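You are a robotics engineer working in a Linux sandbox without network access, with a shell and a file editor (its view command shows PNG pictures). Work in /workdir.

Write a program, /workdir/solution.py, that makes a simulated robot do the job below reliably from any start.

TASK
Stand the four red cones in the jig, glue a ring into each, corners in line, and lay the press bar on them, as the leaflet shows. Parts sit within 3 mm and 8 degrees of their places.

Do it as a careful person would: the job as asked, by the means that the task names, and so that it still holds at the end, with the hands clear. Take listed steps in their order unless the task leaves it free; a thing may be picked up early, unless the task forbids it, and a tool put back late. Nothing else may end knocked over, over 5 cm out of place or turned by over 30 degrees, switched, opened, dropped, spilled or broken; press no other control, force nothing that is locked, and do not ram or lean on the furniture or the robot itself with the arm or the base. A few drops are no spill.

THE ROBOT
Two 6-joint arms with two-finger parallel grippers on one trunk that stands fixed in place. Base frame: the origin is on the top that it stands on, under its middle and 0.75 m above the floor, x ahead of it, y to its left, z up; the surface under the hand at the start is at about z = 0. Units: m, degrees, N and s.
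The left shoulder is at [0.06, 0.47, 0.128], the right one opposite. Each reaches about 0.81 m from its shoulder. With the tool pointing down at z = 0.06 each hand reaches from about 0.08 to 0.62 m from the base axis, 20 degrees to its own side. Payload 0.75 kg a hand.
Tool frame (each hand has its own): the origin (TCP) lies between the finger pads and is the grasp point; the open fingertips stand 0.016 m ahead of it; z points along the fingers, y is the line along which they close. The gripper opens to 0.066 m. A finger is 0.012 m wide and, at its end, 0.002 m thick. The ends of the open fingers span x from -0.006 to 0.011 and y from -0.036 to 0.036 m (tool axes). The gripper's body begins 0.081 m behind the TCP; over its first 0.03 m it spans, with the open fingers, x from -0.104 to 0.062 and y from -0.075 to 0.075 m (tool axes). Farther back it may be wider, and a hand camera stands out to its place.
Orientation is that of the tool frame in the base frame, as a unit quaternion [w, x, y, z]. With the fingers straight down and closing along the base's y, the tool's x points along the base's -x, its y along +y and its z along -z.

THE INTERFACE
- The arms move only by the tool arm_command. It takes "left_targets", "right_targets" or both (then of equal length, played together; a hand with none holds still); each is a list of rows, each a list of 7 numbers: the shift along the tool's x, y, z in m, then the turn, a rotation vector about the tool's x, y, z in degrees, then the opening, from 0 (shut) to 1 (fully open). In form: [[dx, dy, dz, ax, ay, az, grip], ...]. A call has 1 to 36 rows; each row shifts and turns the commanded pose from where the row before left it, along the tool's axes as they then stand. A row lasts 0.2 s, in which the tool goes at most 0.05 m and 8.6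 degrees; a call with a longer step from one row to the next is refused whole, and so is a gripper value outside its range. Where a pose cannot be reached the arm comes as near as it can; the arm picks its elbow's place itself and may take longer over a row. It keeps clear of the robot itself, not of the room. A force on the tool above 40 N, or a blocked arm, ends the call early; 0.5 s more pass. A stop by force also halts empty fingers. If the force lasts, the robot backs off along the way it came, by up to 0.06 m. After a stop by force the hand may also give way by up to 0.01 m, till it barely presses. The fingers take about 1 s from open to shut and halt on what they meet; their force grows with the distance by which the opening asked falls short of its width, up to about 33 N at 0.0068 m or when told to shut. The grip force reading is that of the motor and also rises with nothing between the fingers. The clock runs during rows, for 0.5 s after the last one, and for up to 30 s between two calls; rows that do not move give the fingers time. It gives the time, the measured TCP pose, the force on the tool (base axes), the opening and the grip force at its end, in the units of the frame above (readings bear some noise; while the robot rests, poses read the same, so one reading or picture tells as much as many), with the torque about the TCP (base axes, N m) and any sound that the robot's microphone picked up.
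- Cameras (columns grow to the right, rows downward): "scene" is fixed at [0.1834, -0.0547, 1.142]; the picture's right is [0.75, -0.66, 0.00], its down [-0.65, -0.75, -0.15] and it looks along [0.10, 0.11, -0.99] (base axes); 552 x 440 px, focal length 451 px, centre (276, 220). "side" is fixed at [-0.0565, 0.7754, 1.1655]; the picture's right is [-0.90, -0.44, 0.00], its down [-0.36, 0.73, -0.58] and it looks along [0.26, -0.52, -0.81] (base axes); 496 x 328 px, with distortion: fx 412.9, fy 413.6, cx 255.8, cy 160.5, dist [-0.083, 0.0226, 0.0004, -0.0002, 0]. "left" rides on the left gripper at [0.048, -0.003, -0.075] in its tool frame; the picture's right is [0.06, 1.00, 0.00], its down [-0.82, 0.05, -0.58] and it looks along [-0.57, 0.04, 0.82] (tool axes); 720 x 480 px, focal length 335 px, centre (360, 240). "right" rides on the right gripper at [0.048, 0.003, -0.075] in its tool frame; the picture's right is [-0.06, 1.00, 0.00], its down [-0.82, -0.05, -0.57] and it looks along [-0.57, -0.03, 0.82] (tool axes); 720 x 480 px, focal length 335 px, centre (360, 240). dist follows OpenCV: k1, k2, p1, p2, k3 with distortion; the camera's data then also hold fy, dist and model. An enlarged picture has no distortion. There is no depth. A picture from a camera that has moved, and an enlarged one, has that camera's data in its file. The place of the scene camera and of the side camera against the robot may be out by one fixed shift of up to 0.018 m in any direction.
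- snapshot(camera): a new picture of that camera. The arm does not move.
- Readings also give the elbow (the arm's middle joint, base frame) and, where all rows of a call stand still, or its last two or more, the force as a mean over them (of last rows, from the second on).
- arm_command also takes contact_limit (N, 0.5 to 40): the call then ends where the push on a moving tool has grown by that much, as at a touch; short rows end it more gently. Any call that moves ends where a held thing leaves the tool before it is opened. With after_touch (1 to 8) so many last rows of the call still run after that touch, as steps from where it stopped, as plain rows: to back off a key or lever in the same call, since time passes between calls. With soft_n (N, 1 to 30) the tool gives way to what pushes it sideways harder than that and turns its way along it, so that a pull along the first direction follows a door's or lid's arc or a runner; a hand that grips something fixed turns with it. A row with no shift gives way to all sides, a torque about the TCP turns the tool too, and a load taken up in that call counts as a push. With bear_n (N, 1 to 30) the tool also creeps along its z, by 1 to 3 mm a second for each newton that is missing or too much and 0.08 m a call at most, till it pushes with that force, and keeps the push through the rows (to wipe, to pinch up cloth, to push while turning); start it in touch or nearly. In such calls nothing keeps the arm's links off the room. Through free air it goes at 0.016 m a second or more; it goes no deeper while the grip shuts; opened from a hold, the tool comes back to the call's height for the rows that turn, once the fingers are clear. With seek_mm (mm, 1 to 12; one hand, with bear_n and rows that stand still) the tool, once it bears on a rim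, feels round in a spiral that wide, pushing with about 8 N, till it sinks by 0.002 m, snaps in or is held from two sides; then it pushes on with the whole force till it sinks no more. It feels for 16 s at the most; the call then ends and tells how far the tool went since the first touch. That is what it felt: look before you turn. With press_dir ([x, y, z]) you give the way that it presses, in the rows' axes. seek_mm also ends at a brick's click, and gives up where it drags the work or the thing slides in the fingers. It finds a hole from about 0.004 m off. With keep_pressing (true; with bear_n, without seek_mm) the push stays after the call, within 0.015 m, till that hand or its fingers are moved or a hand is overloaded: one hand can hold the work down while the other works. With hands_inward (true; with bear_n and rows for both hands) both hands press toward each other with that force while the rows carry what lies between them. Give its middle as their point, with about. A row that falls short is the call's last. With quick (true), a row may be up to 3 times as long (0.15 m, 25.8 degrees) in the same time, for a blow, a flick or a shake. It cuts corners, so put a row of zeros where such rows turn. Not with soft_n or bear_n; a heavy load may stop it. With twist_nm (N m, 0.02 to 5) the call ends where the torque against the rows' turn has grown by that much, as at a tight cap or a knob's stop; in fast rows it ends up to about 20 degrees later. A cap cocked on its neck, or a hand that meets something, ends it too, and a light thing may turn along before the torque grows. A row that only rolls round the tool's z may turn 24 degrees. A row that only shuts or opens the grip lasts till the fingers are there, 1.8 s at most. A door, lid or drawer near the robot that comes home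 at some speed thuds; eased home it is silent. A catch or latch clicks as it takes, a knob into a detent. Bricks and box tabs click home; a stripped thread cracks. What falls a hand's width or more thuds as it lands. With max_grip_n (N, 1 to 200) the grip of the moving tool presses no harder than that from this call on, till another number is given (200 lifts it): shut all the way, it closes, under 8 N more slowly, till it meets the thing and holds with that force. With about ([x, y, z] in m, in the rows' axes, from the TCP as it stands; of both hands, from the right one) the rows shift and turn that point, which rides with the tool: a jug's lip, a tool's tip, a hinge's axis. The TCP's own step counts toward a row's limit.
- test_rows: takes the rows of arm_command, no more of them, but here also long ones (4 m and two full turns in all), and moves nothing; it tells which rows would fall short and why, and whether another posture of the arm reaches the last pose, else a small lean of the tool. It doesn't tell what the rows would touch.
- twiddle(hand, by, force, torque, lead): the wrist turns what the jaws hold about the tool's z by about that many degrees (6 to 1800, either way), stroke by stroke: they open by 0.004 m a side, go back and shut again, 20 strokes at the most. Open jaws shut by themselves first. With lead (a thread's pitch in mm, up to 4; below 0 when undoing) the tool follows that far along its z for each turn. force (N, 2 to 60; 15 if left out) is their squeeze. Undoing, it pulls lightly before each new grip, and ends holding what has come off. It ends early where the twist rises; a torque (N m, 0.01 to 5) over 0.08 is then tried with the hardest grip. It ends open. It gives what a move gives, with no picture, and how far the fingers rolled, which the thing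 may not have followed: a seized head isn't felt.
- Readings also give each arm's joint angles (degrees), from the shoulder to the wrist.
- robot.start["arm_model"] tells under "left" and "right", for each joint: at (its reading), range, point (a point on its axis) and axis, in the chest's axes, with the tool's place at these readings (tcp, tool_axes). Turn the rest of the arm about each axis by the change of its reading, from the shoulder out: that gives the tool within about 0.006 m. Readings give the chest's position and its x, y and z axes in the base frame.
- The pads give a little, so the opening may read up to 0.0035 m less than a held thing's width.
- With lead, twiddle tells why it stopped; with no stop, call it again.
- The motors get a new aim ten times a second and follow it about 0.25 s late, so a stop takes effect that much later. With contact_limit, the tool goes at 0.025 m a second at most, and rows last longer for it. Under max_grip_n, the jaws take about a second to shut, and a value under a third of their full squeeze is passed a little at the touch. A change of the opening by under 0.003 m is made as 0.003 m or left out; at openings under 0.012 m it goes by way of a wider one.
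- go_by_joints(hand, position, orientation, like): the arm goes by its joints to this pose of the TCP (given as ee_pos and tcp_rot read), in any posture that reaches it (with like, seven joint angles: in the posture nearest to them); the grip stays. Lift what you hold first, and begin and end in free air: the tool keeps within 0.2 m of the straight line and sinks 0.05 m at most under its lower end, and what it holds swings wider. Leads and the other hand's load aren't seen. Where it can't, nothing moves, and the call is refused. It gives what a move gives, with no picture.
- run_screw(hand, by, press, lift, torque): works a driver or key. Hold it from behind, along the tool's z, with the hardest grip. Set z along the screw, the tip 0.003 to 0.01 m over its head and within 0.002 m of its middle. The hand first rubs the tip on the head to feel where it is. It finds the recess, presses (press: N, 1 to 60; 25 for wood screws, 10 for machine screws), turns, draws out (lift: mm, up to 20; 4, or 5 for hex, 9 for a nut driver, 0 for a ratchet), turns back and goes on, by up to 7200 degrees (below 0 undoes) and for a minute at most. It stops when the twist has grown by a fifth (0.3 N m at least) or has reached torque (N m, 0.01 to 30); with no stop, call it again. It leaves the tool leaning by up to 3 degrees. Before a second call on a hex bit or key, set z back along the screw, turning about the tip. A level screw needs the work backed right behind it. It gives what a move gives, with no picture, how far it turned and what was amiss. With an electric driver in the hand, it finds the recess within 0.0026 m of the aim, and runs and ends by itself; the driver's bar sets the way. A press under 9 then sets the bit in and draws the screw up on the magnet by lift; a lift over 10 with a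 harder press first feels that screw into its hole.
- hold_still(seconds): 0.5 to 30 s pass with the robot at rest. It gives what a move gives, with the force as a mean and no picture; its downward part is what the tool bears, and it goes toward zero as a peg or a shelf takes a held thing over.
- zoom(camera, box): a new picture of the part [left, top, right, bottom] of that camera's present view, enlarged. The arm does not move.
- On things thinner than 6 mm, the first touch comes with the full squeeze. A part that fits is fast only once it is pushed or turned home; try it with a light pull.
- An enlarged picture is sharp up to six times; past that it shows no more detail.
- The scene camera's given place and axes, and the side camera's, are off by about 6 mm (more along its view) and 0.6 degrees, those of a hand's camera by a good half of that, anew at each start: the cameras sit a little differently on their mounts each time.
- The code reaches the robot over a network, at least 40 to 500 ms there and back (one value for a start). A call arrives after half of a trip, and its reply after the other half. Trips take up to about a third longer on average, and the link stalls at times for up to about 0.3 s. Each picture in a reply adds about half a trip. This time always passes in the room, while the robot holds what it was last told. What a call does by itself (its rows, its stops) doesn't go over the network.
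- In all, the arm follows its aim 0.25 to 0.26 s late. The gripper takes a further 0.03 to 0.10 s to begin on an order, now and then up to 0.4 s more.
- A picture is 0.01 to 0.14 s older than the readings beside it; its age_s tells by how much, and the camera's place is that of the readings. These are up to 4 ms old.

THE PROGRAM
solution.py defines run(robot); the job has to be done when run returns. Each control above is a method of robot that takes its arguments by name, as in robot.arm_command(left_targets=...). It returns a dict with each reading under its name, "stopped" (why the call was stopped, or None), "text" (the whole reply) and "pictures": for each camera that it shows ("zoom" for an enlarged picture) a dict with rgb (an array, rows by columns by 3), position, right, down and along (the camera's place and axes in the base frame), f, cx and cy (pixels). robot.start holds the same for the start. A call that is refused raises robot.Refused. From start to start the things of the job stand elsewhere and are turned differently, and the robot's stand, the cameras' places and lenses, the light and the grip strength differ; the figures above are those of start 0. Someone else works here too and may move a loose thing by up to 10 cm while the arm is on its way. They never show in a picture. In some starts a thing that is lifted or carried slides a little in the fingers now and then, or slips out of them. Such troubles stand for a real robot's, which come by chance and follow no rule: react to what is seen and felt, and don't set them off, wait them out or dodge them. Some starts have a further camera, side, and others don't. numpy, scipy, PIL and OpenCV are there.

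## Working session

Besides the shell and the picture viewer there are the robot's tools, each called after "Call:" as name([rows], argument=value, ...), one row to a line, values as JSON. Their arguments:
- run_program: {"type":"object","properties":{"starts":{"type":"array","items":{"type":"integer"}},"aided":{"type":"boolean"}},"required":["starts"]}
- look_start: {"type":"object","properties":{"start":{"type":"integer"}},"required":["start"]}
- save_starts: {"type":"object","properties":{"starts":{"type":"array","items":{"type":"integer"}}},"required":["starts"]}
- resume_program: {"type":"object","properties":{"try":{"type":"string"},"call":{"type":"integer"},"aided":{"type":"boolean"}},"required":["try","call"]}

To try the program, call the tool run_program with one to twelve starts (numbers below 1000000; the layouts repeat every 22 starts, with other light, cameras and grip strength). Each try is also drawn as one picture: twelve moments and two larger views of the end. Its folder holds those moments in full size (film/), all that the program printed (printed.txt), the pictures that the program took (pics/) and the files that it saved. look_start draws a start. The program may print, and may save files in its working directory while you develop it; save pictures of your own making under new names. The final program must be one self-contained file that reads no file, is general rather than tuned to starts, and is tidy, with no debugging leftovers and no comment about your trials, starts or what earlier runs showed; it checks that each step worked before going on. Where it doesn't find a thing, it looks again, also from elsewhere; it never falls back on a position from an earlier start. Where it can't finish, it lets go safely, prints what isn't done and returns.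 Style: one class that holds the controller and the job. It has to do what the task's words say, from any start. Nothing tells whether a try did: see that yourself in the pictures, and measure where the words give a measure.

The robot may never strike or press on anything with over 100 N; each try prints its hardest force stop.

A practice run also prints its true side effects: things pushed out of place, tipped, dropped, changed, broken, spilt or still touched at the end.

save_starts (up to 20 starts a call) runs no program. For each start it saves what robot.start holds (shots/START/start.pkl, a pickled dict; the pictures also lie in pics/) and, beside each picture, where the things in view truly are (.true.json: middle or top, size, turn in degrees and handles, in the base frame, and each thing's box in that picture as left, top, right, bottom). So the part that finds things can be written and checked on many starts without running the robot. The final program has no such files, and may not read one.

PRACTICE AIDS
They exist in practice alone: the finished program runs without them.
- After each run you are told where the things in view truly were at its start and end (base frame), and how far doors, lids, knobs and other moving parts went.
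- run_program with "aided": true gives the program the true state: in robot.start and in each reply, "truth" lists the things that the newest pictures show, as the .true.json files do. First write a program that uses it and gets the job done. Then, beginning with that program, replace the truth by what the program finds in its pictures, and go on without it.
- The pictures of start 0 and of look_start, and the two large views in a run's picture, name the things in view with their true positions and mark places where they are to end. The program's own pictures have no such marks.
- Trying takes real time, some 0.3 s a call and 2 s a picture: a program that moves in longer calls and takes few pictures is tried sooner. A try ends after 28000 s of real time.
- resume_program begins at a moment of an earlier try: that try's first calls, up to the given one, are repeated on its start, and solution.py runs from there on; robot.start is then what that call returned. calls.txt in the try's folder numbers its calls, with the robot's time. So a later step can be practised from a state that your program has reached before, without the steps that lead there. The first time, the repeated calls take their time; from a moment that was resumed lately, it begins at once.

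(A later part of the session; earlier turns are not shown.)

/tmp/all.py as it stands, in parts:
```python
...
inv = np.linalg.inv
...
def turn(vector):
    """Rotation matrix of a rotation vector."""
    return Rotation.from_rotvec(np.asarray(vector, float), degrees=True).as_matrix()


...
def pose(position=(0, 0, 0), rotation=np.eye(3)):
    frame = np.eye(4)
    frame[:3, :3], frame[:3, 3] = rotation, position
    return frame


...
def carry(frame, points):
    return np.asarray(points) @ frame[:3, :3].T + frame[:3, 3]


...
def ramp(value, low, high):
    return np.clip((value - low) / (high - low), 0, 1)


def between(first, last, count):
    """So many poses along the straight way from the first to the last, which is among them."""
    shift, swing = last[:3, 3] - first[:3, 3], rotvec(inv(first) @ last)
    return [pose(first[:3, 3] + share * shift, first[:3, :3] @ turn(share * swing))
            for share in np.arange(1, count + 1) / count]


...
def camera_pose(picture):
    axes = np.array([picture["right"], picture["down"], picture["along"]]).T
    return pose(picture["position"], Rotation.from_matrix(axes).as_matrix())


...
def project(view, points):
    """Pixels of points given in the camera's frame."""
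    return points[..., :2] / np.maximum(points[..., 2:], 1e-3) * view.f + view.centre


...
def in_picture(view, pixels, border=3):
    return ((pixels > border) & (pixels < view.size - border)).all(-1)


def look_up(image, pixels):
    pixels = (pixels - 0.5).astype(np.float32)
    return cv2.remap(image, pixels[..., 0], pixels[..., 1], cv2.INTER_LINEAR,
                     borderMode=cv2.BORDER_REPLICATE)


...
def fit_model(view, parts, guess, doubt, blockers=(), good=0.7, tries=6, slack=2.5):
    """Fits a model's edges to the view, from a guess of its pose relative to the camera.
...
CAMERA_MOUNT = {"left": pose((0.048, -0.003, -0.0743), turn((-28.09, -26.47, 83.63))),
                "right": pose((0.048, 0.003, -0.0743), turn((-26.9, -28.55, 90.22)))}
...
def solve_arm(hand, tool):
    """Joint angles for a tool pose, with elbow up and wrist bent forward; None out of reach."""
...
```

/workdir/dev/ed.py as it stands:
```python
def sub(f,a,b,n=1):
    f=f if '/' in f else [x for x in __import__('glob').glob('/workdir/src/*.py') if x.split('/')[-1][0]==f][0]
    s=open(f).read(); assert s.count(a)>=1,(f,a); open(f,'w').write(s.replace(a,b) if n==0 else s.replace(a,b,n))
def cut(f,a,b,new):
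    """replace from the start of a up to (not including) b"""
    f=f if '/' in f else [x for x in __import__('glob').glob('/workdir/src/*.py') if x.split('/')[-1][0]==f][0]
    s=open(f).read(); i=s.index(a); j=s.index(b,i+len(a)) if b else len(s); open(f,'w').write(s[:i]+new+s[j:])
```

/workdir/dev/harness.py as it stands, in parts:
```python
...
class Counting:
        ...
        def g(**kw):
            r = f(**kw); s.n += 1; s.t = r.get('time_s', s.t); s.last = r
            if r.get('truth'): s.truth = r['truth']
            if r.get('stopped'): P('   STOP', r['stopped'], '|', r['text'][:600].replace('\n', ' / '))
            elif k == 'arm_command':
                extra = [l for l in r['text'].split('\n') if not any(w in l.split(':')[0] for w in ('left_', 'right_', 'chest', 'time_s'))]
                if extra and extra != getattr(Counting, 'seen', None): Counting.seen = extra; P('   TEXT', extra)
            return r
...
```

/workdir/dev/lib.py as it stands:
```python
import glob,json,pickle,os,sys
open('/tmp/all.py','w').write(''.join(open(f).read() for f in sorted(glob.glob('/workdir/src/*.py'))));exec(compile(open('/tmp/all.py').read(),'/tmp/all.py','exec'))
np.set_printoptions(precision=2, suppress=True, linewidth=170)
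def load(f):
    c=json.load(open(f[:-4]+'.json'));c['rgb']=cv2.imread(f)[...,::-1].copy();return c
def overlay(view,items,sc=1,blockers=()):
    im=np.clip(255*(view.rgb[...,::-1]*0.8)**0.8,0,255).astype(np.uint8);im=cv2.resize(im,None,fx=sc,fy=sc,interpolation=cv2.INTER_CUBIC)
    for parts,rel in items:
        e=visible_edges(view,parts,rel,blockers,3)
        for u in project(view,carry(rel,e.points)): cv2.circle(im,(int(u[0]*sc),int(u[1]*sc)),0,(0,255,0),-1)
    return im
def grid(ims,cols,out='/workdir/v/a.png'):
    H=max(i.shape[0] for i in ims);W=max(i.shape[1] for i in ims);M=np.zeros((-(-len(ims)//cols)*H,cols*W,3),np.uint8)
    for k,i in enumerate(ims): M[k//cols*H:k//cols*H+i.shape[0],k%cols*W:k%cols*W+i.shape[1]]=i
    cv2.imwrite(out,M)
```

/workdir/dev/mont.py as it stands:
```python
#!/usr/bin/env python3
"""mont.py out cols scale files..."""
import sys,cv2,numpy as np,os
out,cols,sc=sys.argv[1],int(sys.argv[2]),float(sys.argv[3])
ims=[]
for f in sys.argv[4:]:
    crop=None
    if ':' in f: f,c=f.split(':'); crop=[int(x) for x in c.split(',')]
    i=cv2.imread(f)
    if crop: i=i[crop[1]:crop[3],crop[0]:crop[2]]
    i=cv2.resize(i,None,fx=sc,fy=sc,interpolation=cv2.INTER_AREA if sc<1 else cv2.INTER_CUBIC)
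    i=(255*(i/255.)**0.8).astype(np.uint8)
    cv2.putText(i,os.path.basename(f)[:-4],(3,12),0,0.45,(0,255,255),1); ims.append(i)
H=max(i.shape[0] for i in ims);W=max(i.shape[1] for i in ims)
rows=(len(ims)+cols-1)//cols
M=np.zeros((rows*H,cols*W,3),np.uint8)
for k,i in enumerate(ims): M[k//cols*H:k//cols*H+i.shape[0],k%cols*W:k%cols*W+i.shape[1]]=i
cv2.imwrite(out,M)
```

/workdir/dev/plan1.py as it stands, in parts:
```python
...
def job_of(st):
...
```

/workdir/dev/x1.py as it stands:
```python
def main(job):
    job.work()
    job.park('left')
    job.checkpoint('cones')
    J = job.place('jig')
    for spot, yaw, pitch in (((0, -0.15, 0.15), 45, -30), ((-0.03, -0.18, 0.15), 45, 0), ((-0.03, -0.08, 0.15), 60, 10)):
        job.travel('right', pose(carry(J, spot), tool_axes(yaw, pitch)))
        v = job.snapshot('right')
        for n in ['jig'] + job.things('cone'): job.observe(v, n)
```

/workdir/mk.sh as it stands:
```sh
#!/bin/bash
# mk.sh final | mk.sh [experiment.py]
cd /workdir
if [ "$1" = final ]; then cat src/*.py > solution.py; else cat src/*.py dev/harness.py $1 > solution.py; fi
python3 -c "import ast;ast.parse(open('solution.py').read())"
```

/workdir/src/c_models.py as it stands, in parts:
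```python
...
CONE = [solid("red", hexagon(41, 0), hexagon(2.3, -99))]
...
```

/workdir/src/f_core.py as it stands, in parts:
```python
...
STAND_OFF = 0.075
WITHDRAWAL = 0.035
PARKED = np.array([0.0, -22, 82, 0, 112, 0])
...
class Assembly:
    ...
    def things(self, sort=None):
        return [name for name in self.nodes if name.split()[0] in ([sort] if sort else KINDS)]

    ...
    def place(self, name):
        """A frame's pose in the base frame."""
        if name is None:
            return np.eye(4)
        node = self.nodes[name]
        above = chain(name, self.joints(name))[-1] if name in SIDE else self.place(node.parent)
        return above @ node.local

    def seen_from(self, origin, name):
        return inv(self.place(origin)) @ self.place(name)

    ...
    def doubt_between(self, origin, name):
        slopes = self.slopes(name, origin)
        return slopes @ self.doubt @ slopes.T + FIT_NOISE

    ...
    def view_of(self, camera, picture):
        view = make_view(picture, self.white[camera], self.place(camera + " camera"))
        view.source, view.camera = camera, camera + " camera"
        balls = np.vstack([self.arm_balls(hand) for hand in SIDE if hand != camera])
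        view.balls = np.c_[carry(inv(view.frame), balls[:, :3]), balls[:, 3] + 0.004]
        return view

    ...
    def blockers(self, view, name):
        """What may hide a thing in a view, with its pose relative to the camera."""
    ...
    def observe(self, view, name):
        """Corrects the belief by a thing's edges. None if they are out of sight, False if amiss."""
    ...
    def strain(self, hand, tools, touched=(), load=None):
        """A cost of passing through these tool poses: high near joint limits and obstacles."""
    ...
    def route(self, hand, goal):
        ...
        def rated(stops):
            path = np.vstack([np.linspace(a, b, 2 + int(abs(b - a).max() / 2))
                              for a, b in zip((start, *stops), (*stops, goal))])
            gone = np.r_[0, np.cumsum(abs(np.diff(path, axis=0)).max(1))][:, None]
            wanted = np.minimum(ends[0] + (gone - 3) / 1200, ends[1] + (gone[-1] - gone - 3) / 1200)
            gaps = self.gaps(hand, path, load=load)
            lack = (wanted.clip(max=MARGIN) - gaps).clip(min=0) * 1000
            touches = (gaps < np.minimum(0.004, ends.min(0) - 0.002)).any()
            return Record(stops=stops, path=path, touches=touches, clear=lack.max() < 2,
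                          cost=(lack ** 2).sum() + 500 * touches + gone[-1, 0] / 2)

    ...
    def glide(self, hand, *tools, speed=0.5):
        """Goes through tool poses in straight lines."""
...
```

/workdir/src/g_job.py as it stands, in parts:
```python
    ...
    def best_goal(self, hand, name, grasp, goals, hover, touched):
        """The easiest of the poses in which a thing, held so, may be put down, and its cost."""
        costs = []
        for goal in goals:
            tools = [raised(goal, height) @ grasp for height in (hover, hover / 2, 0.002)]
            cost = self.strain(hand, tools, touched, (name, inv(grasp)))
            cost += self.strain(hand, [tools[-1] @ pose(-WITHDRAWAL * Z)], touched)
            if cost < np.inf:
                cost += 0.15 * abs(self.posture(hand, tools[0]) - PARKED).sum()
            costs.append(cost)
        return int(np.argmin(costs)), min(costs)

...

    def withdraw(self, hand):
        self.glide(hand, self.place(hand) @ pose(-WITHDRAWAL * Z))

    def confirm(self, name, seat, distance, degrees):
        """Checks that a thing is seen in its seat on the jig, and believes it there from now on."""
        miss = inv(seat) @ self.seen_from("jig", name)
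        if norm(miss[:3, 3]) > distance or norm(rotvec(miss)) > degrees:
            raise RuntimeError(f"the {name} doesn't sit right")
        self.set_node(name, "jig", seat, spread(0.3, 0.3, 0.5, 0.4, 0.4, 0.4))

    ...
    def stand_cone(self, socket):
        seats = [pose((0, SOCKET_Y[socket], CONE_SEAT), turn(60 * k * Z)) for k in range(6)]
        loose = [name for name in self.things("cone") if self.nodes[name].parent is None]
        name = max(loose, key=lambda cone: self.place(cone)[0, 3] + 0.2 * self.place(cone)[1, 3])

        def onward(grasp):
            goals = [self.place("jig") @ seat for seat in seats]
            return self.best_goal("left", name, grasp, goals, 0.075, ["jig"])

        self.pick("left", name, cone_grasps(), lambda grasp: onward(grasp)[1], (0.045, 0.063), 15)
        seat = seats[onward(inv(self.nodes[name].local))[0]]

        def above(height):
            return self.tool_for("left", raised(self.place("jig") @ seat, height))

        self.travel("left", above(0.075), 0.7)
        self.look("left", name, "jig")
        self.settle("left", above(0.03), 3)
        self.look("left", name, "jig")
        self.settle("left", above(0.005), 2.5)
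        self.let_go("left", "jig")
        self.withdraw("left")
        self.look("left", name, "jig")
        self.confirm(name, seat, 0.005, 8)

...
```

```bash
cd /workdir && python3 - <<'E'
exec(open('/workdir/dev/ed.py').read())
sub('f','WITHDRAWAL = 0.035','WITHDRAWAL = 0.055')
sub('f','cost=(lack ** 2).sum() + 500 * touches + gone[-1, 0] / 2)','''cost=(lack ** 2 * (1 + 9 * ramp(-gaps, -0.012, 0))).sum()
                          + 500 * touches + gone[-1, 0] / 2)''')
E
python3 dev/plan1.py $(seq 0 21) | awk '/^[0-9]/{printf "\n%s %s %s | ",$1,$3,$4} /^ /{for(i=1;i<=NF;i++) if($i=="head") printf "sl%s h%s c%s g%s | ",$3,$(i+1),$(i+3),$(i+5)} /no way/{print}'
```

```text
0 0.28 -0.02] | sl58 h-120 c149 g12 | sl71 h-120 c156 g9 | sl58 h0 c216 g14 | sl58 h0 c99 g14 | 
1 0.28 -0.07] | sl58 h-60 c167 g12 | sl71 h-120 c160 g9 | sl58 h0 c229 g14 | sl58 h0 c98 g14 | 
2 0.28 -0.02] | sl58 h-120 c149 g12 | sl71 h-120 c156 g9 | sl58 h0 c217 g14 | sl58 h0 c99 g14 | 
3 0.28 -0.02] | sl58 h-120 c149 g12 | sl58 h-120 c132 g12 | sl58 h0 c216 g14 | sl58 h0 c99 g14 | 
4 0.28 -0.02] | sl58 h-120 c149 g12 | sl71 h-120 c156 g9 | sl58 h0 c216 g14 | sl58 h0 c99 g14 | 
5 0.28 -0.02] | sl58 h-120 c149 g12 | sl71 h-120 c156 g9 | sl58 h0 c217 g14 | sl58 h0 c99 g14 | 
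6 0.28 -0.07] | sl58 h-60 c167 g12 | sl71 h-120 c160 g9 | sl58 h0 c229 g14 | sl58 h0 c98 g14 | 
7 0.23 -0.02] | sl58 h-120 c106 g12 | sl71 h-120 c159 g9 | the left hand has no way to take the cone 2

8 0.28 -0.02] | sl58 h-120 c149 g12 | sl71 h-120 c156 g9 | sl58 h0 c217 g14 | sl58 h0 c99 g14 | 
9 0.23 -0.07] | sl58 h-60 c136 g12 | sl71 h-120 c160 g9 | the left hand has no way to take the cone 2

10 0.28 -0.02] | sl58 h-120 c149 g12 | sl71 h-120 c157 g9 | sl58 h0 c217 g14 | sl58 h0 c100 g14 | 
11 0.28 -0.02] | sl58 h-120 c149 g12 | sl71 h-120 c169 g9 | sl58 h0 c216 g14 | sl58 h0 c99 g14 | 
12 0.23 -0.07] | sl58 h-60 c136 g12 | sl71 h-120 c163 g9 | the left hand has no way to take the cone 2

13 0.28 -0.07] | sl58 h-60 c167 g12 | sl71 h-120 c160 g9 | sl58 h0 c229 g14 | sl58 h0 c98 g14 | 
14 0.23 -0.07] | sl58 h-60 c136 g12 | sl71 h-120 c166 g9 | the left hand has no way to take the cone 2

15 0.03] [] | sl58 h-120 c100 g12 | sl71 h-120 c159 g9 | sl71 h0 c138 g14 | sl58 h0 c101 g14 | 
16 0.28 -0.02] | sl58 h-120 c149 g12 | sl71 h-120 c156 g9 | sl58 h0 c216 g14 | sl58 h0 c99 g14 | 
17 0.28 -0.02] | sl58 h-120 c149 g12 | sl71 h-120 c158 g9 | sl58 h0 c217 g14 | sl58 h0 c99 g14 | 
18 0.18 -0.07] | sl58 h-120 c147 g12 | sl71 h-120 c161 g9 | the left hand has no way to take the cone 2

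19 0.28 -0.02] | sl58 h-120 c149 g12 | sl71 h-120 c156 g9 | sl58 h0 c217 g14 | sl58 h0 c100 g14 | 
20 0.28 -0.02] | sl58 h-120 c149 g12 | sl71 h-120 c160 g9 | sl58 h0 c216 g14 | sl58 h0 c99 g14 | 
21 0.28 -0.07] | sl58 h-60 c167 g12 | sl71 h-120 c160 g9 | sl58 h0 c229 g14 | sl58 h0 c98 g14 | 
```

```bash
cd /workdir && python3 - <<'E'
exec(open('/workdir/dev/ed.py').read())
sub('g','''            cost += self.strain(hand, [tools[-1] @ pose(-WITHDRAWAL * Z)], touched)
            if cost < np.inf:
''','''            if cost < np.inf:
                cost += self.way_back(hand, tools[-1], touched)[0]
''')
cut('g','    def withdraw(self','    def confirm','''    def way_back(self, hand, tool, touched):
        """The cost of the easiest way for the open hand to draw back, and that way."""
        ways = []
        for swing in (0, 15, -15, 30, -30):
            swung = pose(tool[:3, 3], turn(swing * Z) @ tool[:3, :3])
            way = between(tool, swung @ pose(-WITHDRAWAL * Z), 3)
            ways.append((self.strain(hand, way, touched) + abs(swing), way))
        return min(ways, key=lambda way: way[0])

    def withdraw(self, hand, *touched):
        self.glide(hand, *self.way_back(hand, self.place(hand), touched)[1])

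''')
sub('g','self.withdraw("left")','self.withdraw("left", name, "jig")')
E
python3 dev/plan1.py 0 1 7 9 12 15 18 | awk '/^[0-9]/{printf "\n%s %s %s | ",$1,$3,$4} /^ /{for(i=1;i<=NF;i++) if($i=="head") printf "sl%s h%s c%s g%s | ",$3,$(i+1),$(i+3),$(i+5)} /no way/{print}'; ./mk.sh dev/x1.py
```

```text
0 0.28 -0.02] | sl58 h-120 c173 g12 | sl58 h0 c128 g14 | sl71 h0 c118 g14 | sl58 h0 c99 g14 | 
1 0.28 -0.07] | sl58 h-60 c144 g12 | sl71 h-120 c171 g9 | sl71 h0 c151 g14 | sl58 h0 c98 g14 | 
7 0.23 -0.02] | sl58 h-120 c110 g12 | sl71 h-120 c171 g9 | sl58 h-120 c153 g12 | sl58 h0 c100 g14 | 
9 0.23 -0.07] | sl58 h-60 c140 g12 | sl58 h-120 c138 g12 | sl58 h-120 c152 g12 | sl58 h0 c113 g14 | 
12 0.23 -0.07] | sl58 h-60 c140 g12 | sl58 h-120 c138 g12 | sl58 h-120 c152 g12 | sl58 h0 c113 g14 | 
15 0.03] [] | sl58 h-120 c104 g12 | sl71 h-120 c171 g9 | sl71 h0 c122 g14 | sl58 h0 c101 g14 | 
18 0.18 -0.07] | sl58 h-120 c168 g12 | sl71 h-120 c172 g9 | sl58 h-120 c155 g12 | sl58 h180 c122 g14 | 
```

Call:
run_program(starts=[4,18], aided=true)

```text
start 4: the program ran to its end; ended at 235 s after 117 calls; force stops 0; side effects: none; picture: runs/013_start4/film.png
truly, at the start (base frame, m): red cone middle [0.27, 0.284, 0.018], turned 95.0 degrees; cream ring middle [0.13, -0.001, 0.008], turned -94.0 degrees; red cone middle [0.27, 0.396, 0.018], turned 86.0 degrees; cream ring middle [0.151, -0.349, 0.008], turned 12.0 degrees; red cone middle [0.4, 0.286, 0.018], turned 84.0 degrees; cream ring middle [0.25, -0.361, 0.008], turned 41.0 degrees; red cone middle [0.4, 0.394, 0.018], turned 93.0 degrees; cream ring middle [0.337, -0.492, 0.008], turned 22.0 degrees; press bar middle [0.412, -0.024, 0.024], turned -96.0 degrees; gel glue bottle middle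 [0.447, -0.332, 0.054], turned -122.0 degrees
truly, at the end (base frame, m): red cone middle [0.283, 0.12, 0.067], turned 90.0 degrees; cream ring middle [0.13, -0.001, 0.008], turned -94.0 degrees; red cone middle [0.283, 0.02, 0.067], turned 91.0 degrees; cream ring middle [0.151, -0.349, 0.008], turned 12.0 degrees; red cone middle [0.283, -0.08, 0.067], turned -30.0 degrees; cream ring middle [0.25, -0.361, 0.008], turned 41.0 degrees; red cone middle [0.283, -0.18, 0.067], turned 31.0 degrees; cream ring middle [0.337, -0.492, 0.008], turned 22.0 degrees; press bar middle [0.412, -0.024, 0.024], turned -96.0 degrees; gel glue bottle middle [0.447, -0.332, 0.054], turned -122.0 degrees; leaflet middle [0.628, 0.013, 0.133], turned -89.0 degrees

start 18: the program ran to its end; ended at 211 s after 112 calls; force stops 0; side effects: none; picture: runs/013_start18/film.png
truly, at the start (base frame, m): red cone middle [0.17, 0.234, 0.018], turned 95.0 degrees; cream ring middle [0.266, -0.38, 0.008], turned 164.0 degrees; red cone middle [0.17, 0.346, 0.018], turned 86.0 degrees; cream ring middle [0.182, -0.615, 0.008], turned 75.0 degrees; red cone middle [0.3, 0.236, 0.018], turned 84.0 degrees; cream ring middle [0.073, -0.135, 0.008], turned -108.0 degrees; red cone middle [0.3, 0.344, 0.018], turned 93.0 degrees; cream ring middle [0.014, -0.328, 0.008], turned -163.0 degrees; press bar middle [0.314, -0.072, 0.024], turned -92.0 degrees; gel glue bottle middle [0.337, -0.369, 0.054], turned -99.0 degrees; leaflet middle [0.503, -0.162, 0.133], turned -96.0 degrees
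truly, at the end (base frame, m): red cone middle [0.183, 0.07, 0.067], turned -90.0 degrees; cream ring middle [0.266, -0.38, 0.008], turned 164.0 degrees; red cone middle [0.183, -0.03, 0.067], turned -30.0 degrees; cream ring middle [0.182, -0.615, 0.008], turned 75.0 degrees; red cone middle [0.183, -0.13, 0.067], turned 30.0 degrees; cream ring middle [0.073, -0.135, 0.008], turned -108.0 degrees; red cone middle [0.183, -0.23, 0.067], turned -30.0 degrees; cream ring middle [0.014, -0.328, 0.008], turned -163.0 degrees; press bar middle [0.314, -0.072, 0.024], turned -92.0 degrees; gel glue bottle middle [0.337, -0.369, 0.054], turned -99.0 degrees; leaflet middle [0.503, -0.162, 0.133], turned -96.0 degrees; brown roof middle [0.223, 0.706, 0.05], turned -60.0 degrees
```

```bash
cd /workdir && cut -c1-170 runs/013_start4/log.txt | grep -e "fit left  jig" -e "fit right" -e route -e MISS -e CHECK -e END -e grip | tail -70; dev/mont.py v/a.png 2 1 runs/013_start4/o11{3,5,7}_right.jpg runs/013_start4/pics/117_right.png
```

```text
[3 1s]  fit right right sh 0.87 n 179 odd 1 d [ 0.  -0.  -0.   2.5 -0.6 -1.7] local  
[3 1s]  route 25 gap 60 cpu 0.0
[4 5s]  route 10 gap 60 cpu 0.0
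[19 7s] CHECKPOINT 019_survey call 19
[19 7s]  route 30 gap 60 cpu 0.0
[21 22s]  fit right jig sh 0.80 n 379 odd 6 d [ 1.8 -1.8 -2.4  2.5 -1.7  7.9] local  
[21 22s]  fit right cone 1 sh 0.65 n 32 odd 1 d [ 0.1 -0.   0.2 -1.5  0.1  0.7] local  truth err [ 3.22  2.89 -0.24] yaw 95.0 tilt 71
[21 22s]  fit right cone 2 sh 0.74 n 26 odd 1 d [ 0.1 -0.1  0.1 -0.7 -0.1  0.8] local  truth err [ 3.8   0.99 -0.3 ] yaw 84.0 tilt 71
[21 22s]  fit right bar sh 0.84 n 219 odd 2 d [-0.1  0.1  0.1 -0.8  0.3 -0.5] local  truth err [-3.41 -1.65 -0.02] yaw -96.0 tilt 0
[21 22s]  fit right bottle sh 0.71 n 74 odd 0 d [-0.  -0.  -0.8  0.6  0.3  0.1] local  truth err [-7.65 -2.81 -0.  ] yaw -122.0 tilt 0
[21 22s]  route 35 gap 42 cpu 0.0
[23 30s]  fit right jig sh 0.75 n 191 odd 2 d [-0.7  0.1  0.2 -0.4 -2.  -2.7] local  
[23 30s]  MISS right camera bar
[23 30s]  fit right ring 1 sh 1.00 n 48 odd 1 d [-0.   0.  -0.1 -0.4  1.  -0. ] local  truth err [-6.71  2.5   0.03] yaw 41.0 tilt 0
[23 30s]  fit right ring 3 sh 0.90 n 27 odd 0 d [ 0.  -0.   0.1  0.2  0.  -0.2] local  truth err [-7.37  3.73 -0.01] yaw 12.0 tilt 0
[23 30s]  fit right bottle sh 0.73 n 65 odd 1 d [ 0.   0.1  0.5 -0.2  0.5 -0.5] local  truth err [-6.5  -1.19 -0.  ] yaw -122.0 tilt 0
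[23 30s]  route 25 gap 57 cpu 0.0
[24 35s]  route 35 gap 60 cpu 0.0
[26 39s]  fit left  jig sh 0.90 n 415 odd 7 d [ 0.5 -2.2 -4.2 -4.9 -4.  -2.1] local  
[26 39s]  route 35 gap 47 cpu 0.0
[28 44s]  fit left  jig sh 0.89 n 186 odd 4 d [ 0.4 -0.3 -0.4 -3.8 -0.5 -1.7] local  
[28 44s]  route 30 gap 56 cpu 0.0
[29 49s]  route 25 gap 21 cpu 0.0
[37 62s] grip left 0 {'max_grip_n': 15} 0.055 12.8
[39 64s]  route 52 gap 26 cpu 0.1
[44 77s]  fit left  jig sh 0.89 n 96 odd 1 d [ 0.2 -0.2 -0.1  1.6 -0.9 -0.2] local  
[46 81s] grip left 0.066 {} 0.0659 0.1
[48 84s]  fit left  jig sh 0.86 n 250 odd 1 d [ 0.1  0.2  0.1 -1.4  0.4 -0.6] local  
[48 84s] CHECKPOINT 048_stand_cone call 48
[48 84s]  route 76 gap 11 cpu 0.4
[62 114s] grip left 0 {'max_grip_n': 15} 0.0534 12.7
[64 116s]  route 77 gap 26 cpu 0.1
[69 131s]  fit left  jig sh 0.84 n 114 odd 1 d [-0.4 -0.4 -0.3  0.7 -1.  -0.3] local  
[71 135s] grip left 0.066 {} 0.0659 0.1
[73 137s]  fit left  jig sh 0.82 n 213 odd 2 d [-0.  -0.  -0.2  1.2  0.1 -1. ] local  
[73 137s] CHECKPOINT 073_stand_cone call 73
[73 137s]  route 92 gap 18 cpu 0.1
[82 156s] grip left 0 {'max_grip_n': 15} 0.0542 12.4
[84 158s]  route 59 gap 24 cpu 0.1
[88 169s]  fit left  jig sh 0.88 n 204 odd 0 d [ 0.   0.1 -0.1 -1.4  0.3 -0.4] local  
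[90 173s] grip left 0.066 {} 0.0659 0.1
[92 175s]  fit left  jig sh 0.85 n 322 odd 0 d [-0.1 -0.1  0.1  0.1 -0.7  0.1] local  
[92 175s] CHECKPOINT 092_stand_cone call 92
[92 175s]  route 71 gap 10 cpu 0.6
[94 184s]  fit left  jig sh 0.91 n 139 odd 0 d [-0.   0.1 -0.  -0.4 -0.3  0.3] local  
[100 194s] grip left 0 {'max_grip_n': 15} 0.0542 13.3
[102 196s]  route 64 gap 21 cpu 0.1
[106 207s]  fit left  jig sh 0.91 n 169 odd 0 d [ 0.   0.  -0.  -0.6 -0.1 -0.1] local  
[108 211s] grip left 0.066 {} 0.0659 0.0
[110 213s]  fit left  jig sh 0.85 n 249 odd 1 d [ 0.1  0.  -0.  -0.1  0.3 -1.1] local  
[110 213s] CHECKPOINT 110_stand_cone call 110
[110 213s]  route 80 gap 13 cpu 0.5
[111 223s] CHECKPOINT cones call 111
[111 223s]  route 35 gap 20 cpu 0.0
[113 226s]  fit right jig sh 0.76 n 121 odd 1 d [ 0.2  0.4  0.1  0.4  0.1 -0.4] local  
[113 226s]  fit right cone 2 sh 0.82 n 42 odd 6 d [ 0.3 -0.3  0.1 -1.2 -0.8  0.9] local [  -0.    -0.1 -120.     0.   -49.6  116.7] truth err [-4.53 -3.5   0.25] yaw -30.
[113 226s]  fit right cone 3 sh 0.96 n 133 odd 6 d [-0.   0.2  0.5  0.6  0.2 -1.3] local [  -0.1    0.1  -59.6    0.1 -150.2  116.1] truth err [-5.29 -4.1  -0.55] yaw 31.
[113 226s]  route 26 gap -4 cpu 0.0
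[115 231s]  fit right jig sh 0.78 n 167 odd 1 d [ 0.1  0.2 -0.1 -0.1 -0.5  0.9] local  
[115 231s]  fit right cone 2 sh 0.84 n 59 odd 2 d [ 0.  -0.3  0.1 -0.2 -0.  -0.9] local [  -0.2   -0.3 -119.9   -0.1  -49.4  116.7] truth err [-4.77 -3.52  0.25] yaw -30.
[115 231s]  fit right cone 3 sh 0.88 n 100 odd 3 d [-0.3 -0.2  0.1 -0.4  0.7 -0.1] local [  -0.2    0.   -59.6    0.1 -149.9  116. ] truth err [-5.13 -3.96 -0.59] yaw 31.
[115 231s]  route 15 gap -0 cpu 0.0
[117 234s]  fit right jig sh 0.72 n 104 odd 1 d [-0.1 -0.  -0.   0.8 -0.4 -0.8] local  
[117 234s]  fit right cone 1 sh 0.90 n 43 odd 1 d [-0.1 -0.   0.1 -0.7  0.2 -0.1] local [ -0.    0.   -0.   -0.1 150.  116.5] truth err [-3.92 -3.87  0.2 ] yaw 90.0 tilt 
[117 234s]  fit right cone 2 sh 0.94 n 113 odd 5 d [-0.1 -0.4  0.2 -0.5  0.7 -0.3] local [  -0.3   -0.4 -119.8    0.   -49.4  116.6] truth err [-4.88 -3.55  0.16] yaw -30
[117 234s]  fit right cone 3 sh 0.95 n 80 odd 5 d [-0.   0.  -0.   0.5 -0.5 -0.3] local [  -0.3    0.   -59.6    0.1 -150.1  115.9] truth err [-5.28 -4.1  -0.63] yaw 31.0
[117 234s]  fit right cone 4 sh 0.88 n 78 odd 4 d [-0.1 -0.   0.6 -0.1  0.6 -0. ] local [ -0.1  -0.    0.6  -0.   50.4 116.5] truth err [-4.26 -3.44  0.13] yaw 91.0 tilt 
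[117 234s] END cpu 22.508400519[ WARN:0@0.043] global loadsave.cpp:275 findDecoder imread_('runs/013_start4/pics/117_right.png'): can't open/read file: check file path/integrity
Traceback (most recent call last):
  File "/workdir/dev/mont.py", line 11, in <module>
    i=cv2.resize(i,None,fx=sc,fy=sc,interpolation=cv2.INTER_AREA if sc<1 else cv2.INTER_CUBIC)
cv2.error: OpenCV(4.12.0) /io/opencv/modules/imgproc/src/resize.cpp:4208: error: (-215:Assertion failed) !ssize.empty() in function 'resize'
```

View /workdir/v/a.png

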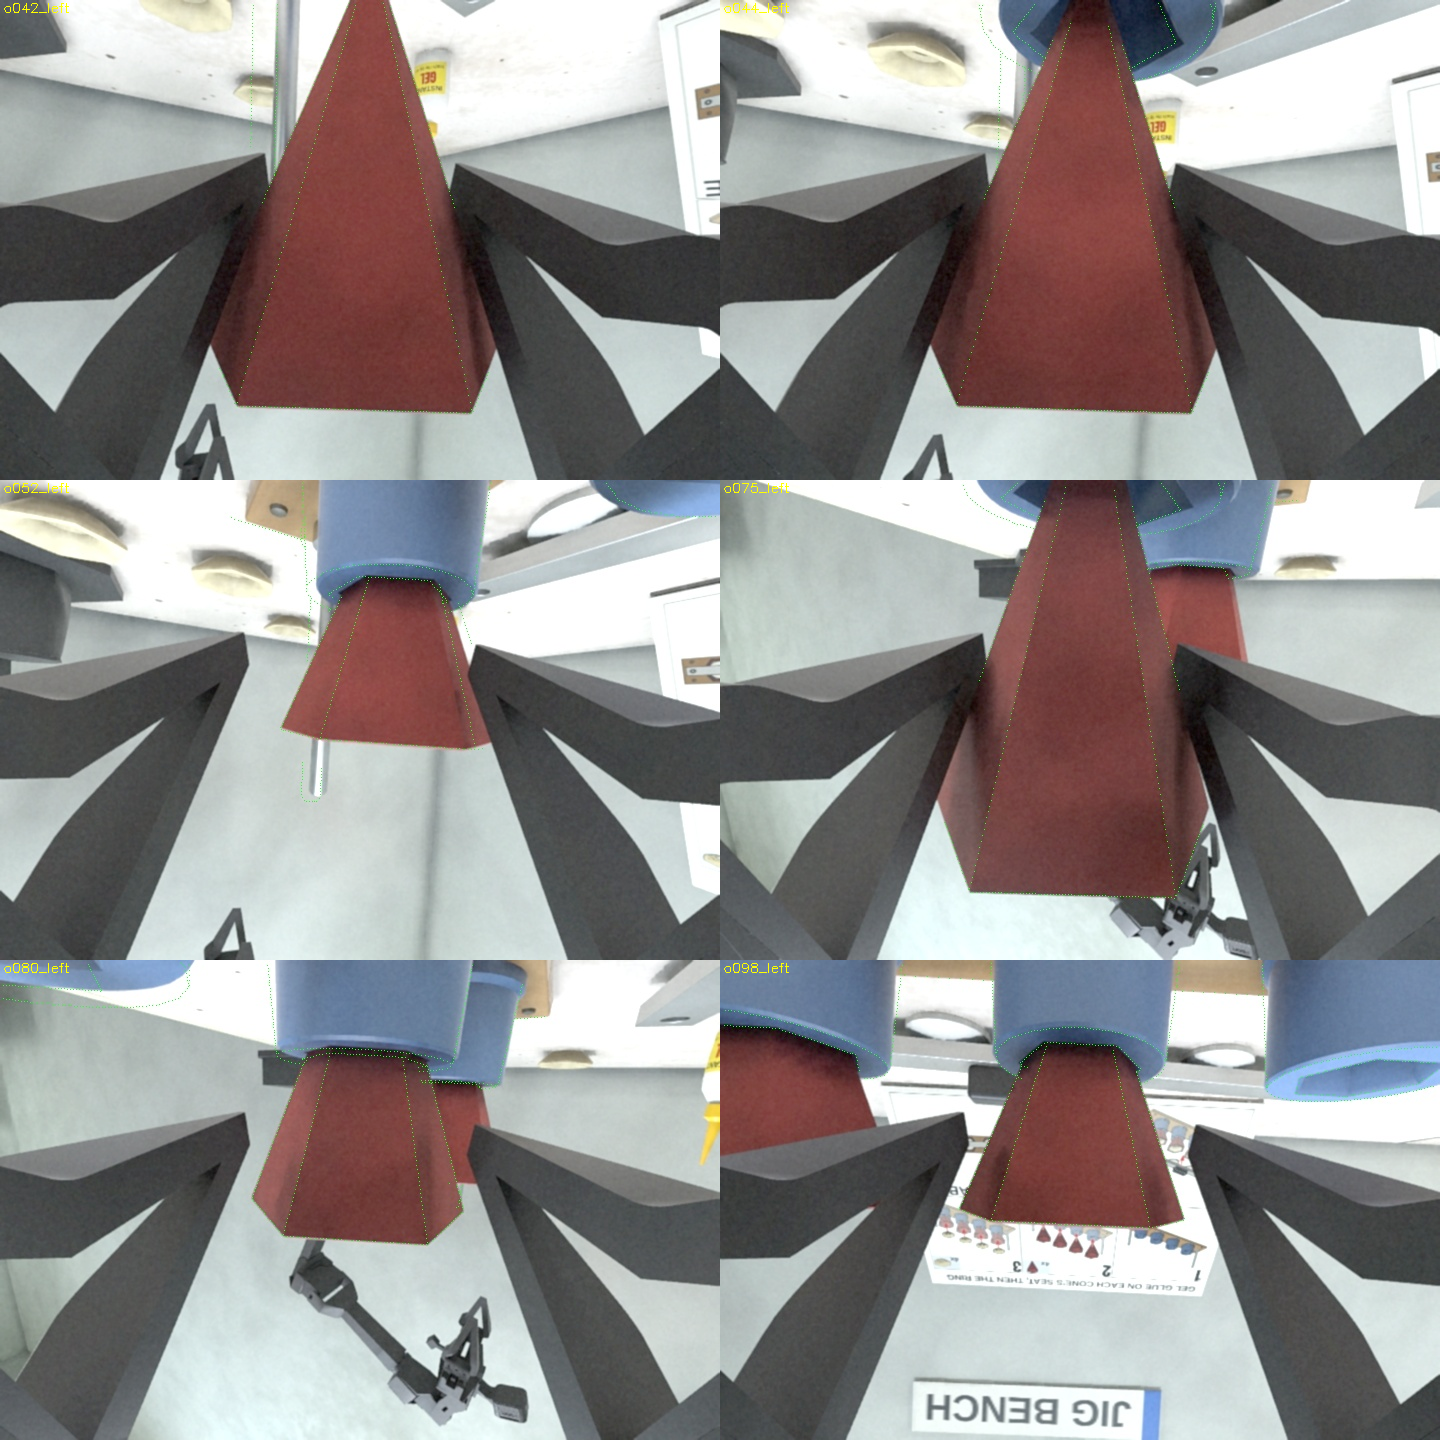

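```bash
cd /workdir && ls runs/013_start4/pics/*.png | wc -l; ls runs/013_start4/pics/*.png | tail -4; tail -5 runs/013_start4/calls.txt; dev/mont.py v/a.png 2 1 runs/013_start4/o11{3,5,7}_right.jpg runs/013_start18/o11{0,2}_right.jpg
```

```text
56
runs/013_start4/pics/135_left.png
runs/013_start4/pics/139_right.png
runs/013_start4/pics/141_right.png
runs/013_start4/pics/144_right.png
113 226.8 s snapshot
114 230.7 s arm_command
115 231.2 s snapshot
116 234.3 s arm_command
117 234.8 s snapshot
```

View /workdir/v/a.png

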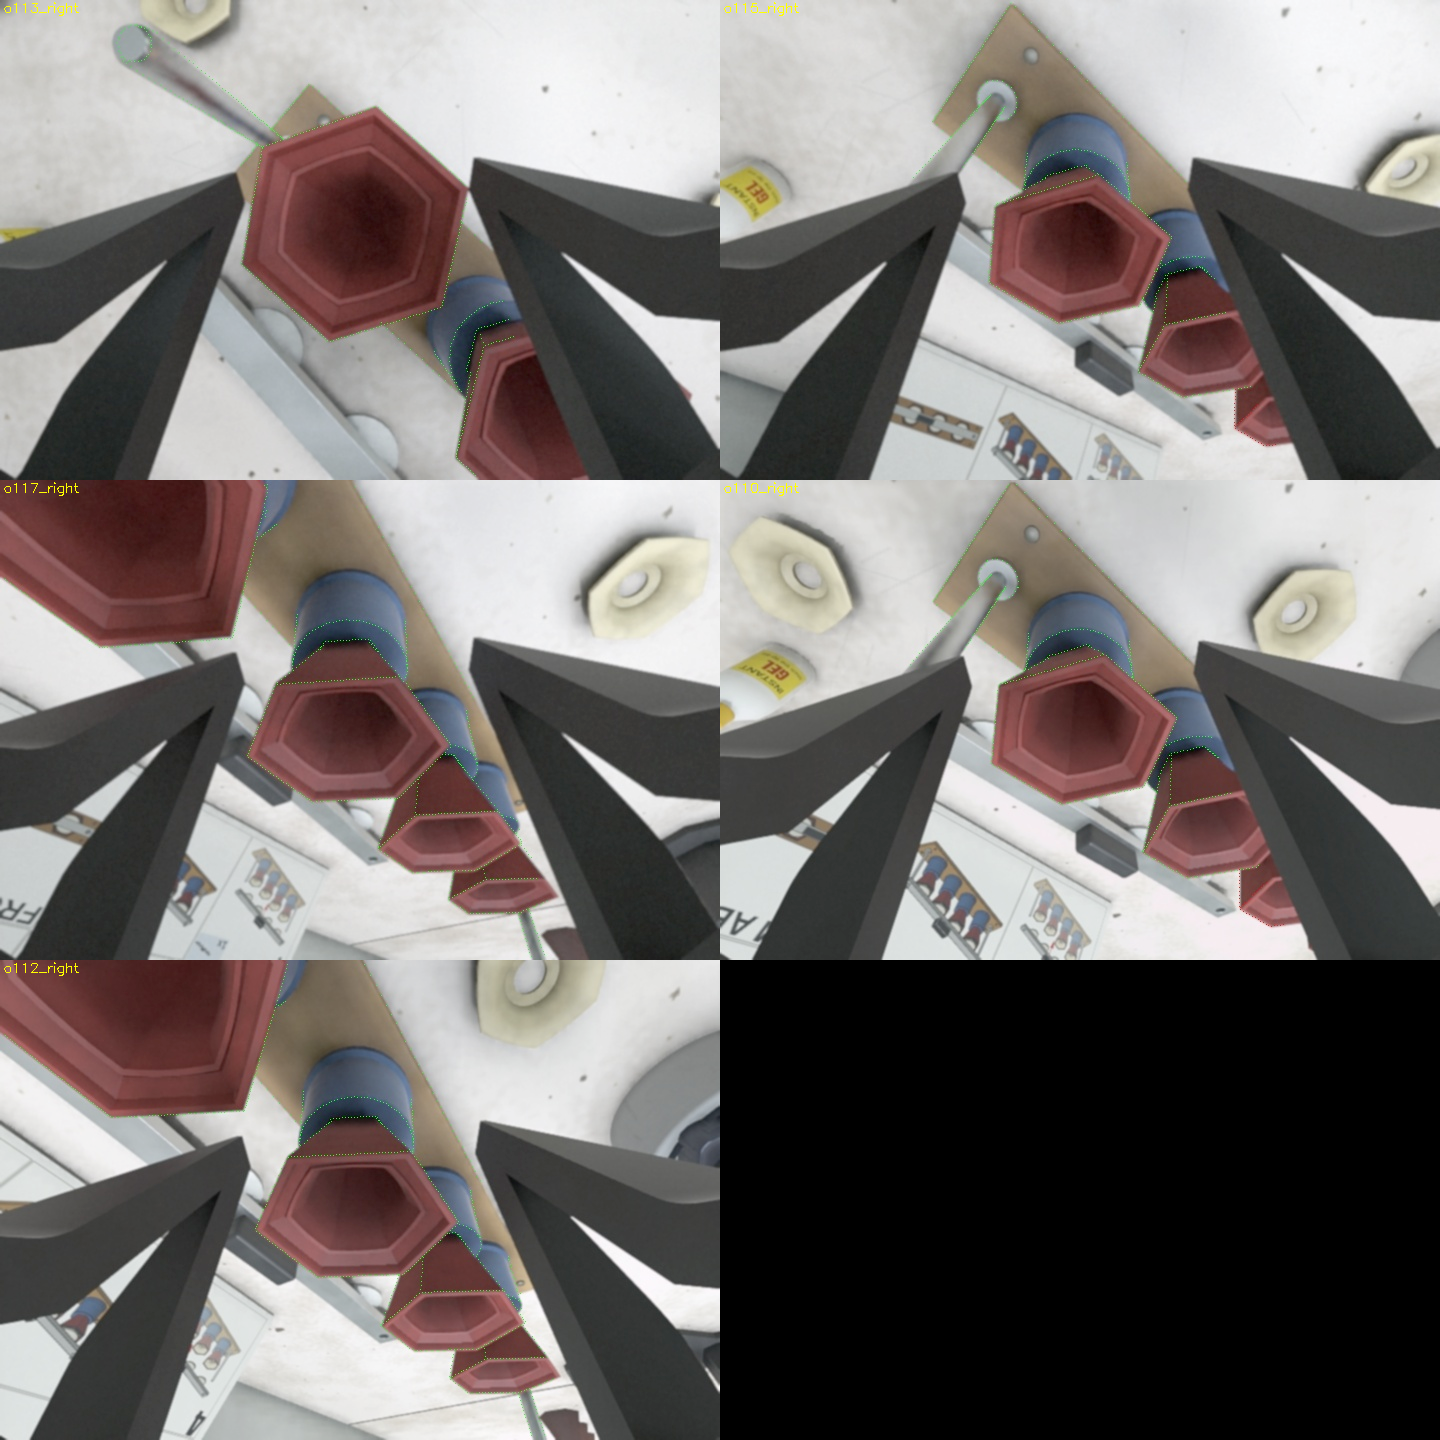

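```bash
cd /workdir && cat > dev/prof.py <<'E'
exec(open('/workdir/dev/plan1.py').read().split("if __name__")[0])
J=job_of(4); J.__dict__.update(pickle.load(open('runs/013_start4/cp_cones.pkl','rb')))
import matplotlib
E
python3 -c "import matplotlib" ; cat > dev/prof.py <<'E'
exec(open('/workdir/dev/plan1.py').read().split("if __name__")[0])
J=job_of(4); J.__dict__.update(pickle.load(open('runs/013_start4/cp_cones.pkl','rb')))
ims=[]
for n,names in ((139,['cone 3']),(141,['cone 3']),(144,['cone 2','cone 3'])):
    p=load(f'runs/013_start4/pics/{n}_right.png')
    tool=camera_pose(p)@inv(CAMERA_MOUNT['right']);J.arms['right'].reading=solve_arm('right',tool)
    v=J.view_of('right',p)
    for k in ['jig']+J.things('cone'): J.observe(v,k)
    for name in names:
        f=fit_model(v,CONE,J.seen_from(v.camera,name),J.doubt_between(v.camera,name)*4,J.blockers(v,name))
        rel=f.relative;eye=inv(rel)[:3,3]*1e3
        for face in range(6):
            a=np.radians(60*face);nn=np.array([np.cos(a),np.sin(a),0]);tt=np.array([-nn[1],nn[0],0])
            u=np.arange(18,38,.1);s=np.linspace(-6,6,25)
            pts=(u[:,None,None]*nn+s[None,:,None]*tt)/1e3
            px=project(v,carry(rel,pts))
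            if not in_picture(v,px).all(): continue
            pr=np.log(look_up(p['rgb'].astype(np.float32),px)[...,0].mean(1));g=np.gradient(cv2.GaussianBlur(pr[:,None],(1,0),0,sigmaY=1.5)[:,0])*10
            pk=[i for i in range(1,len(g)-1) if abs(g[i])>abs(g[i-1]) and abs(g[i])>=abs(g[i+1]) and abs(g[i])>.06]
            print(n,name,face,'slope du/dz %.2f'%((30-eye@nn)/eye[2]),' '.join('%.1f(%+.2f)'%(u[i],g[i]) for i in pk))
p=cv2.imread('runs/013_start4/pics/139_right.png')[90:350,225:485];q=cv2.imread('runs/013_start4/pics/144_right.png')
f=lambda i,s:cv2.resize(np.clip((i[...,2].astype(float)-30)*1.9,0,255).astype(np.uint8),None,fx=s,fy=s,interpolation=cv2.INTER_CUBIC)[...,None]
grid([f(p,2.6),f(q[150:340,230:460],3),f(q[:190,:290],2.4)],2)
E
python3 dev/prof.py
```

```text
139 cone 3 0 slope du/dz 0.33 18.5(+0.07) 19.7(+0.07) 21.3(+0.07) 22.9(+0.49) 24.7(-0.40) 25.5(+0.06) 26.6(+0.07) 30.6(-0.27) 31.5(+0.08) 32.9(+0.10) 34.9(-0.13) 35.7(+0.77)
139 cone 3 1 slope du/dz 0.34 19.8(+0.07) 22.8(+0.47) 24.5(-0.35) 25.4(+0.09) 30.5(-0.29) 32.5(+0.12) 33.3(+0.20) 34.9(-0.11) 35.7(+0.48) 36.7(-0.08)
139 cone 3 2 slope du/dz 0.27 19.9(+0.06) 21.0(+0.06) 23.2(+0.62) 25.0(-0.46) 25.8(+0.09) 30.7(-0.32) 33.2(+0.57) 35.0(-0.12) 35.7(+0.31)
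139 cone 3 3 slope du/dz 0.19 18.3(+0.14) 19.5(+0.12) 20.5(+0.09) 23.7(+0.30) 25.4(-0.49) 26.2(+0.20) 27.1(+0.09) 30.9(-0.13) 31.8(+0.06) 33.2(+0.48) 35.7(+0.26)
139 cone 3 4 slope du/dz 0.18 18.5(+0.20) 19.7(+0.09) 23.8(+0.69) 25.6(-0.42) 26.3(+0.10) 31.1(-0.35) 33.1(+0.76) 34.9(-0.15) 35.7(+1.00)
139 cone 3 5 slope du/dz 0.25 18.8(+0.07) 19.4(+0.08) 23.4(+0.56) 25.1(-0.37) 25.8(+0.15) 30.8(-0.28) 33.3(+0.42) 35.2(-0.24) 35.9(+0.19) 36.7(-0.11)
141 cone 3 0 slope du/dz 0.10 18.5(+0.11) 19.3(+0.09) 24.4(+0.24) 25.9(-0.26) 26.8(+0.15) 31.4(-0.23) 33.2(+0.28) 34.9(-0.19) 35.8(+0.53) 36.9(-0.07)
141 cone 3 1 slope du/dz 0.90 19.5(+0.32) 21.9(-0.07) 29.3(-0.25) 33.7(+0.17) 35.9(+0.23)
141 cone 3 2 slope du/dz 1.07 18.4(+0.42) 20.7(-0.13) 28.6(-0.28) 31.3(+0.07) 33.6(+0.27) 35.7(+0.32)
141 cone 3 3 slope du/dz 0.44 18.8(+0.09) 21.6(+0.47) 23.5(-0.14) 29.8(-0.26) 32.7(+0.55) 36.1(-1.64)
141 cone 3 4 slope du/dz -0.35 19.3(+0.08) 20.2(+0.09) 21.2(+0.09) 22.7(+0.13) 23.6(+0.10) 25.4(+0.48) 27.9(-0.36) 28.8(+0.26) 32.2(+0.28) 34.4(-0.24) 35.6(-0.14)
141 cone 3 5 slope du/dz -0.52 21.9(+0.06) 23.1(+0.07) 27.7(+0.71) 29.3(-0.69) 30.2(+0.59) 32.5(+0.18) 34.7(-0.39)
144 cone 2 0 slope du/dz -0.84 30.4(+0.85) 31.8(-0.71) 32.7(+0.79) 35.4(-0.30)
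144 cone 2 1 slope du/dz -0.14 25.7(+0.25) 27.2(-0.36) 28.1(+0.22) 32.0(-0.19) 33.0(+0.25) 34.9(-0.22) 35.7(+0.64)
144 cone 2 2 slope du/dz 1.05 18.4(+0.33) 20.7(-0.09) 28.4(-0.26) 30.0(+0.06) 33.3(+0.17) 36.1(-0.54)
144 cone 2 3 slope du/dz 1.53 18.3(-0.09) 27.3(-0.27) 33.7(+0.20) 35.7(+0.24)
144 cone 2 4 slope du/dz 0.83 19.2(+0.42) 21.5(-0.13) 28.8(-0.33) 32.7(+0.51) 35.6(-0.59)
144 cone 2 5 slope du/dz -0.35 25.9(+0.41) 28.0(-0.29) 29.0(+0.20) 32.4(+0.39) 35.6(-0.80) 37.5(+0.07)
144 cone 3 2 slope du/dz 0.48 19.3(+0.07) 22.1(+0.35) 23.9(-0.33) 30.2(-0.22) 32.0(+0.11) 33.5(+0.22) 34.9(-0.15) 35.7(+0.77)
144 cone 3 3 slope du/dz -0.19 24.3(+0.35) 26.1(+0.44) 27.6(-1.07) 28.2(+0.84) 31.8(-0.11) 32.8(+0.51) 34.9(-0.17) 35.5(+0.32)Traceback (most recent call last):
  File "<string>", line 1, in <module>
    import matplotlib
ModuleNotFoundError: No module named 'matplotlib'
```

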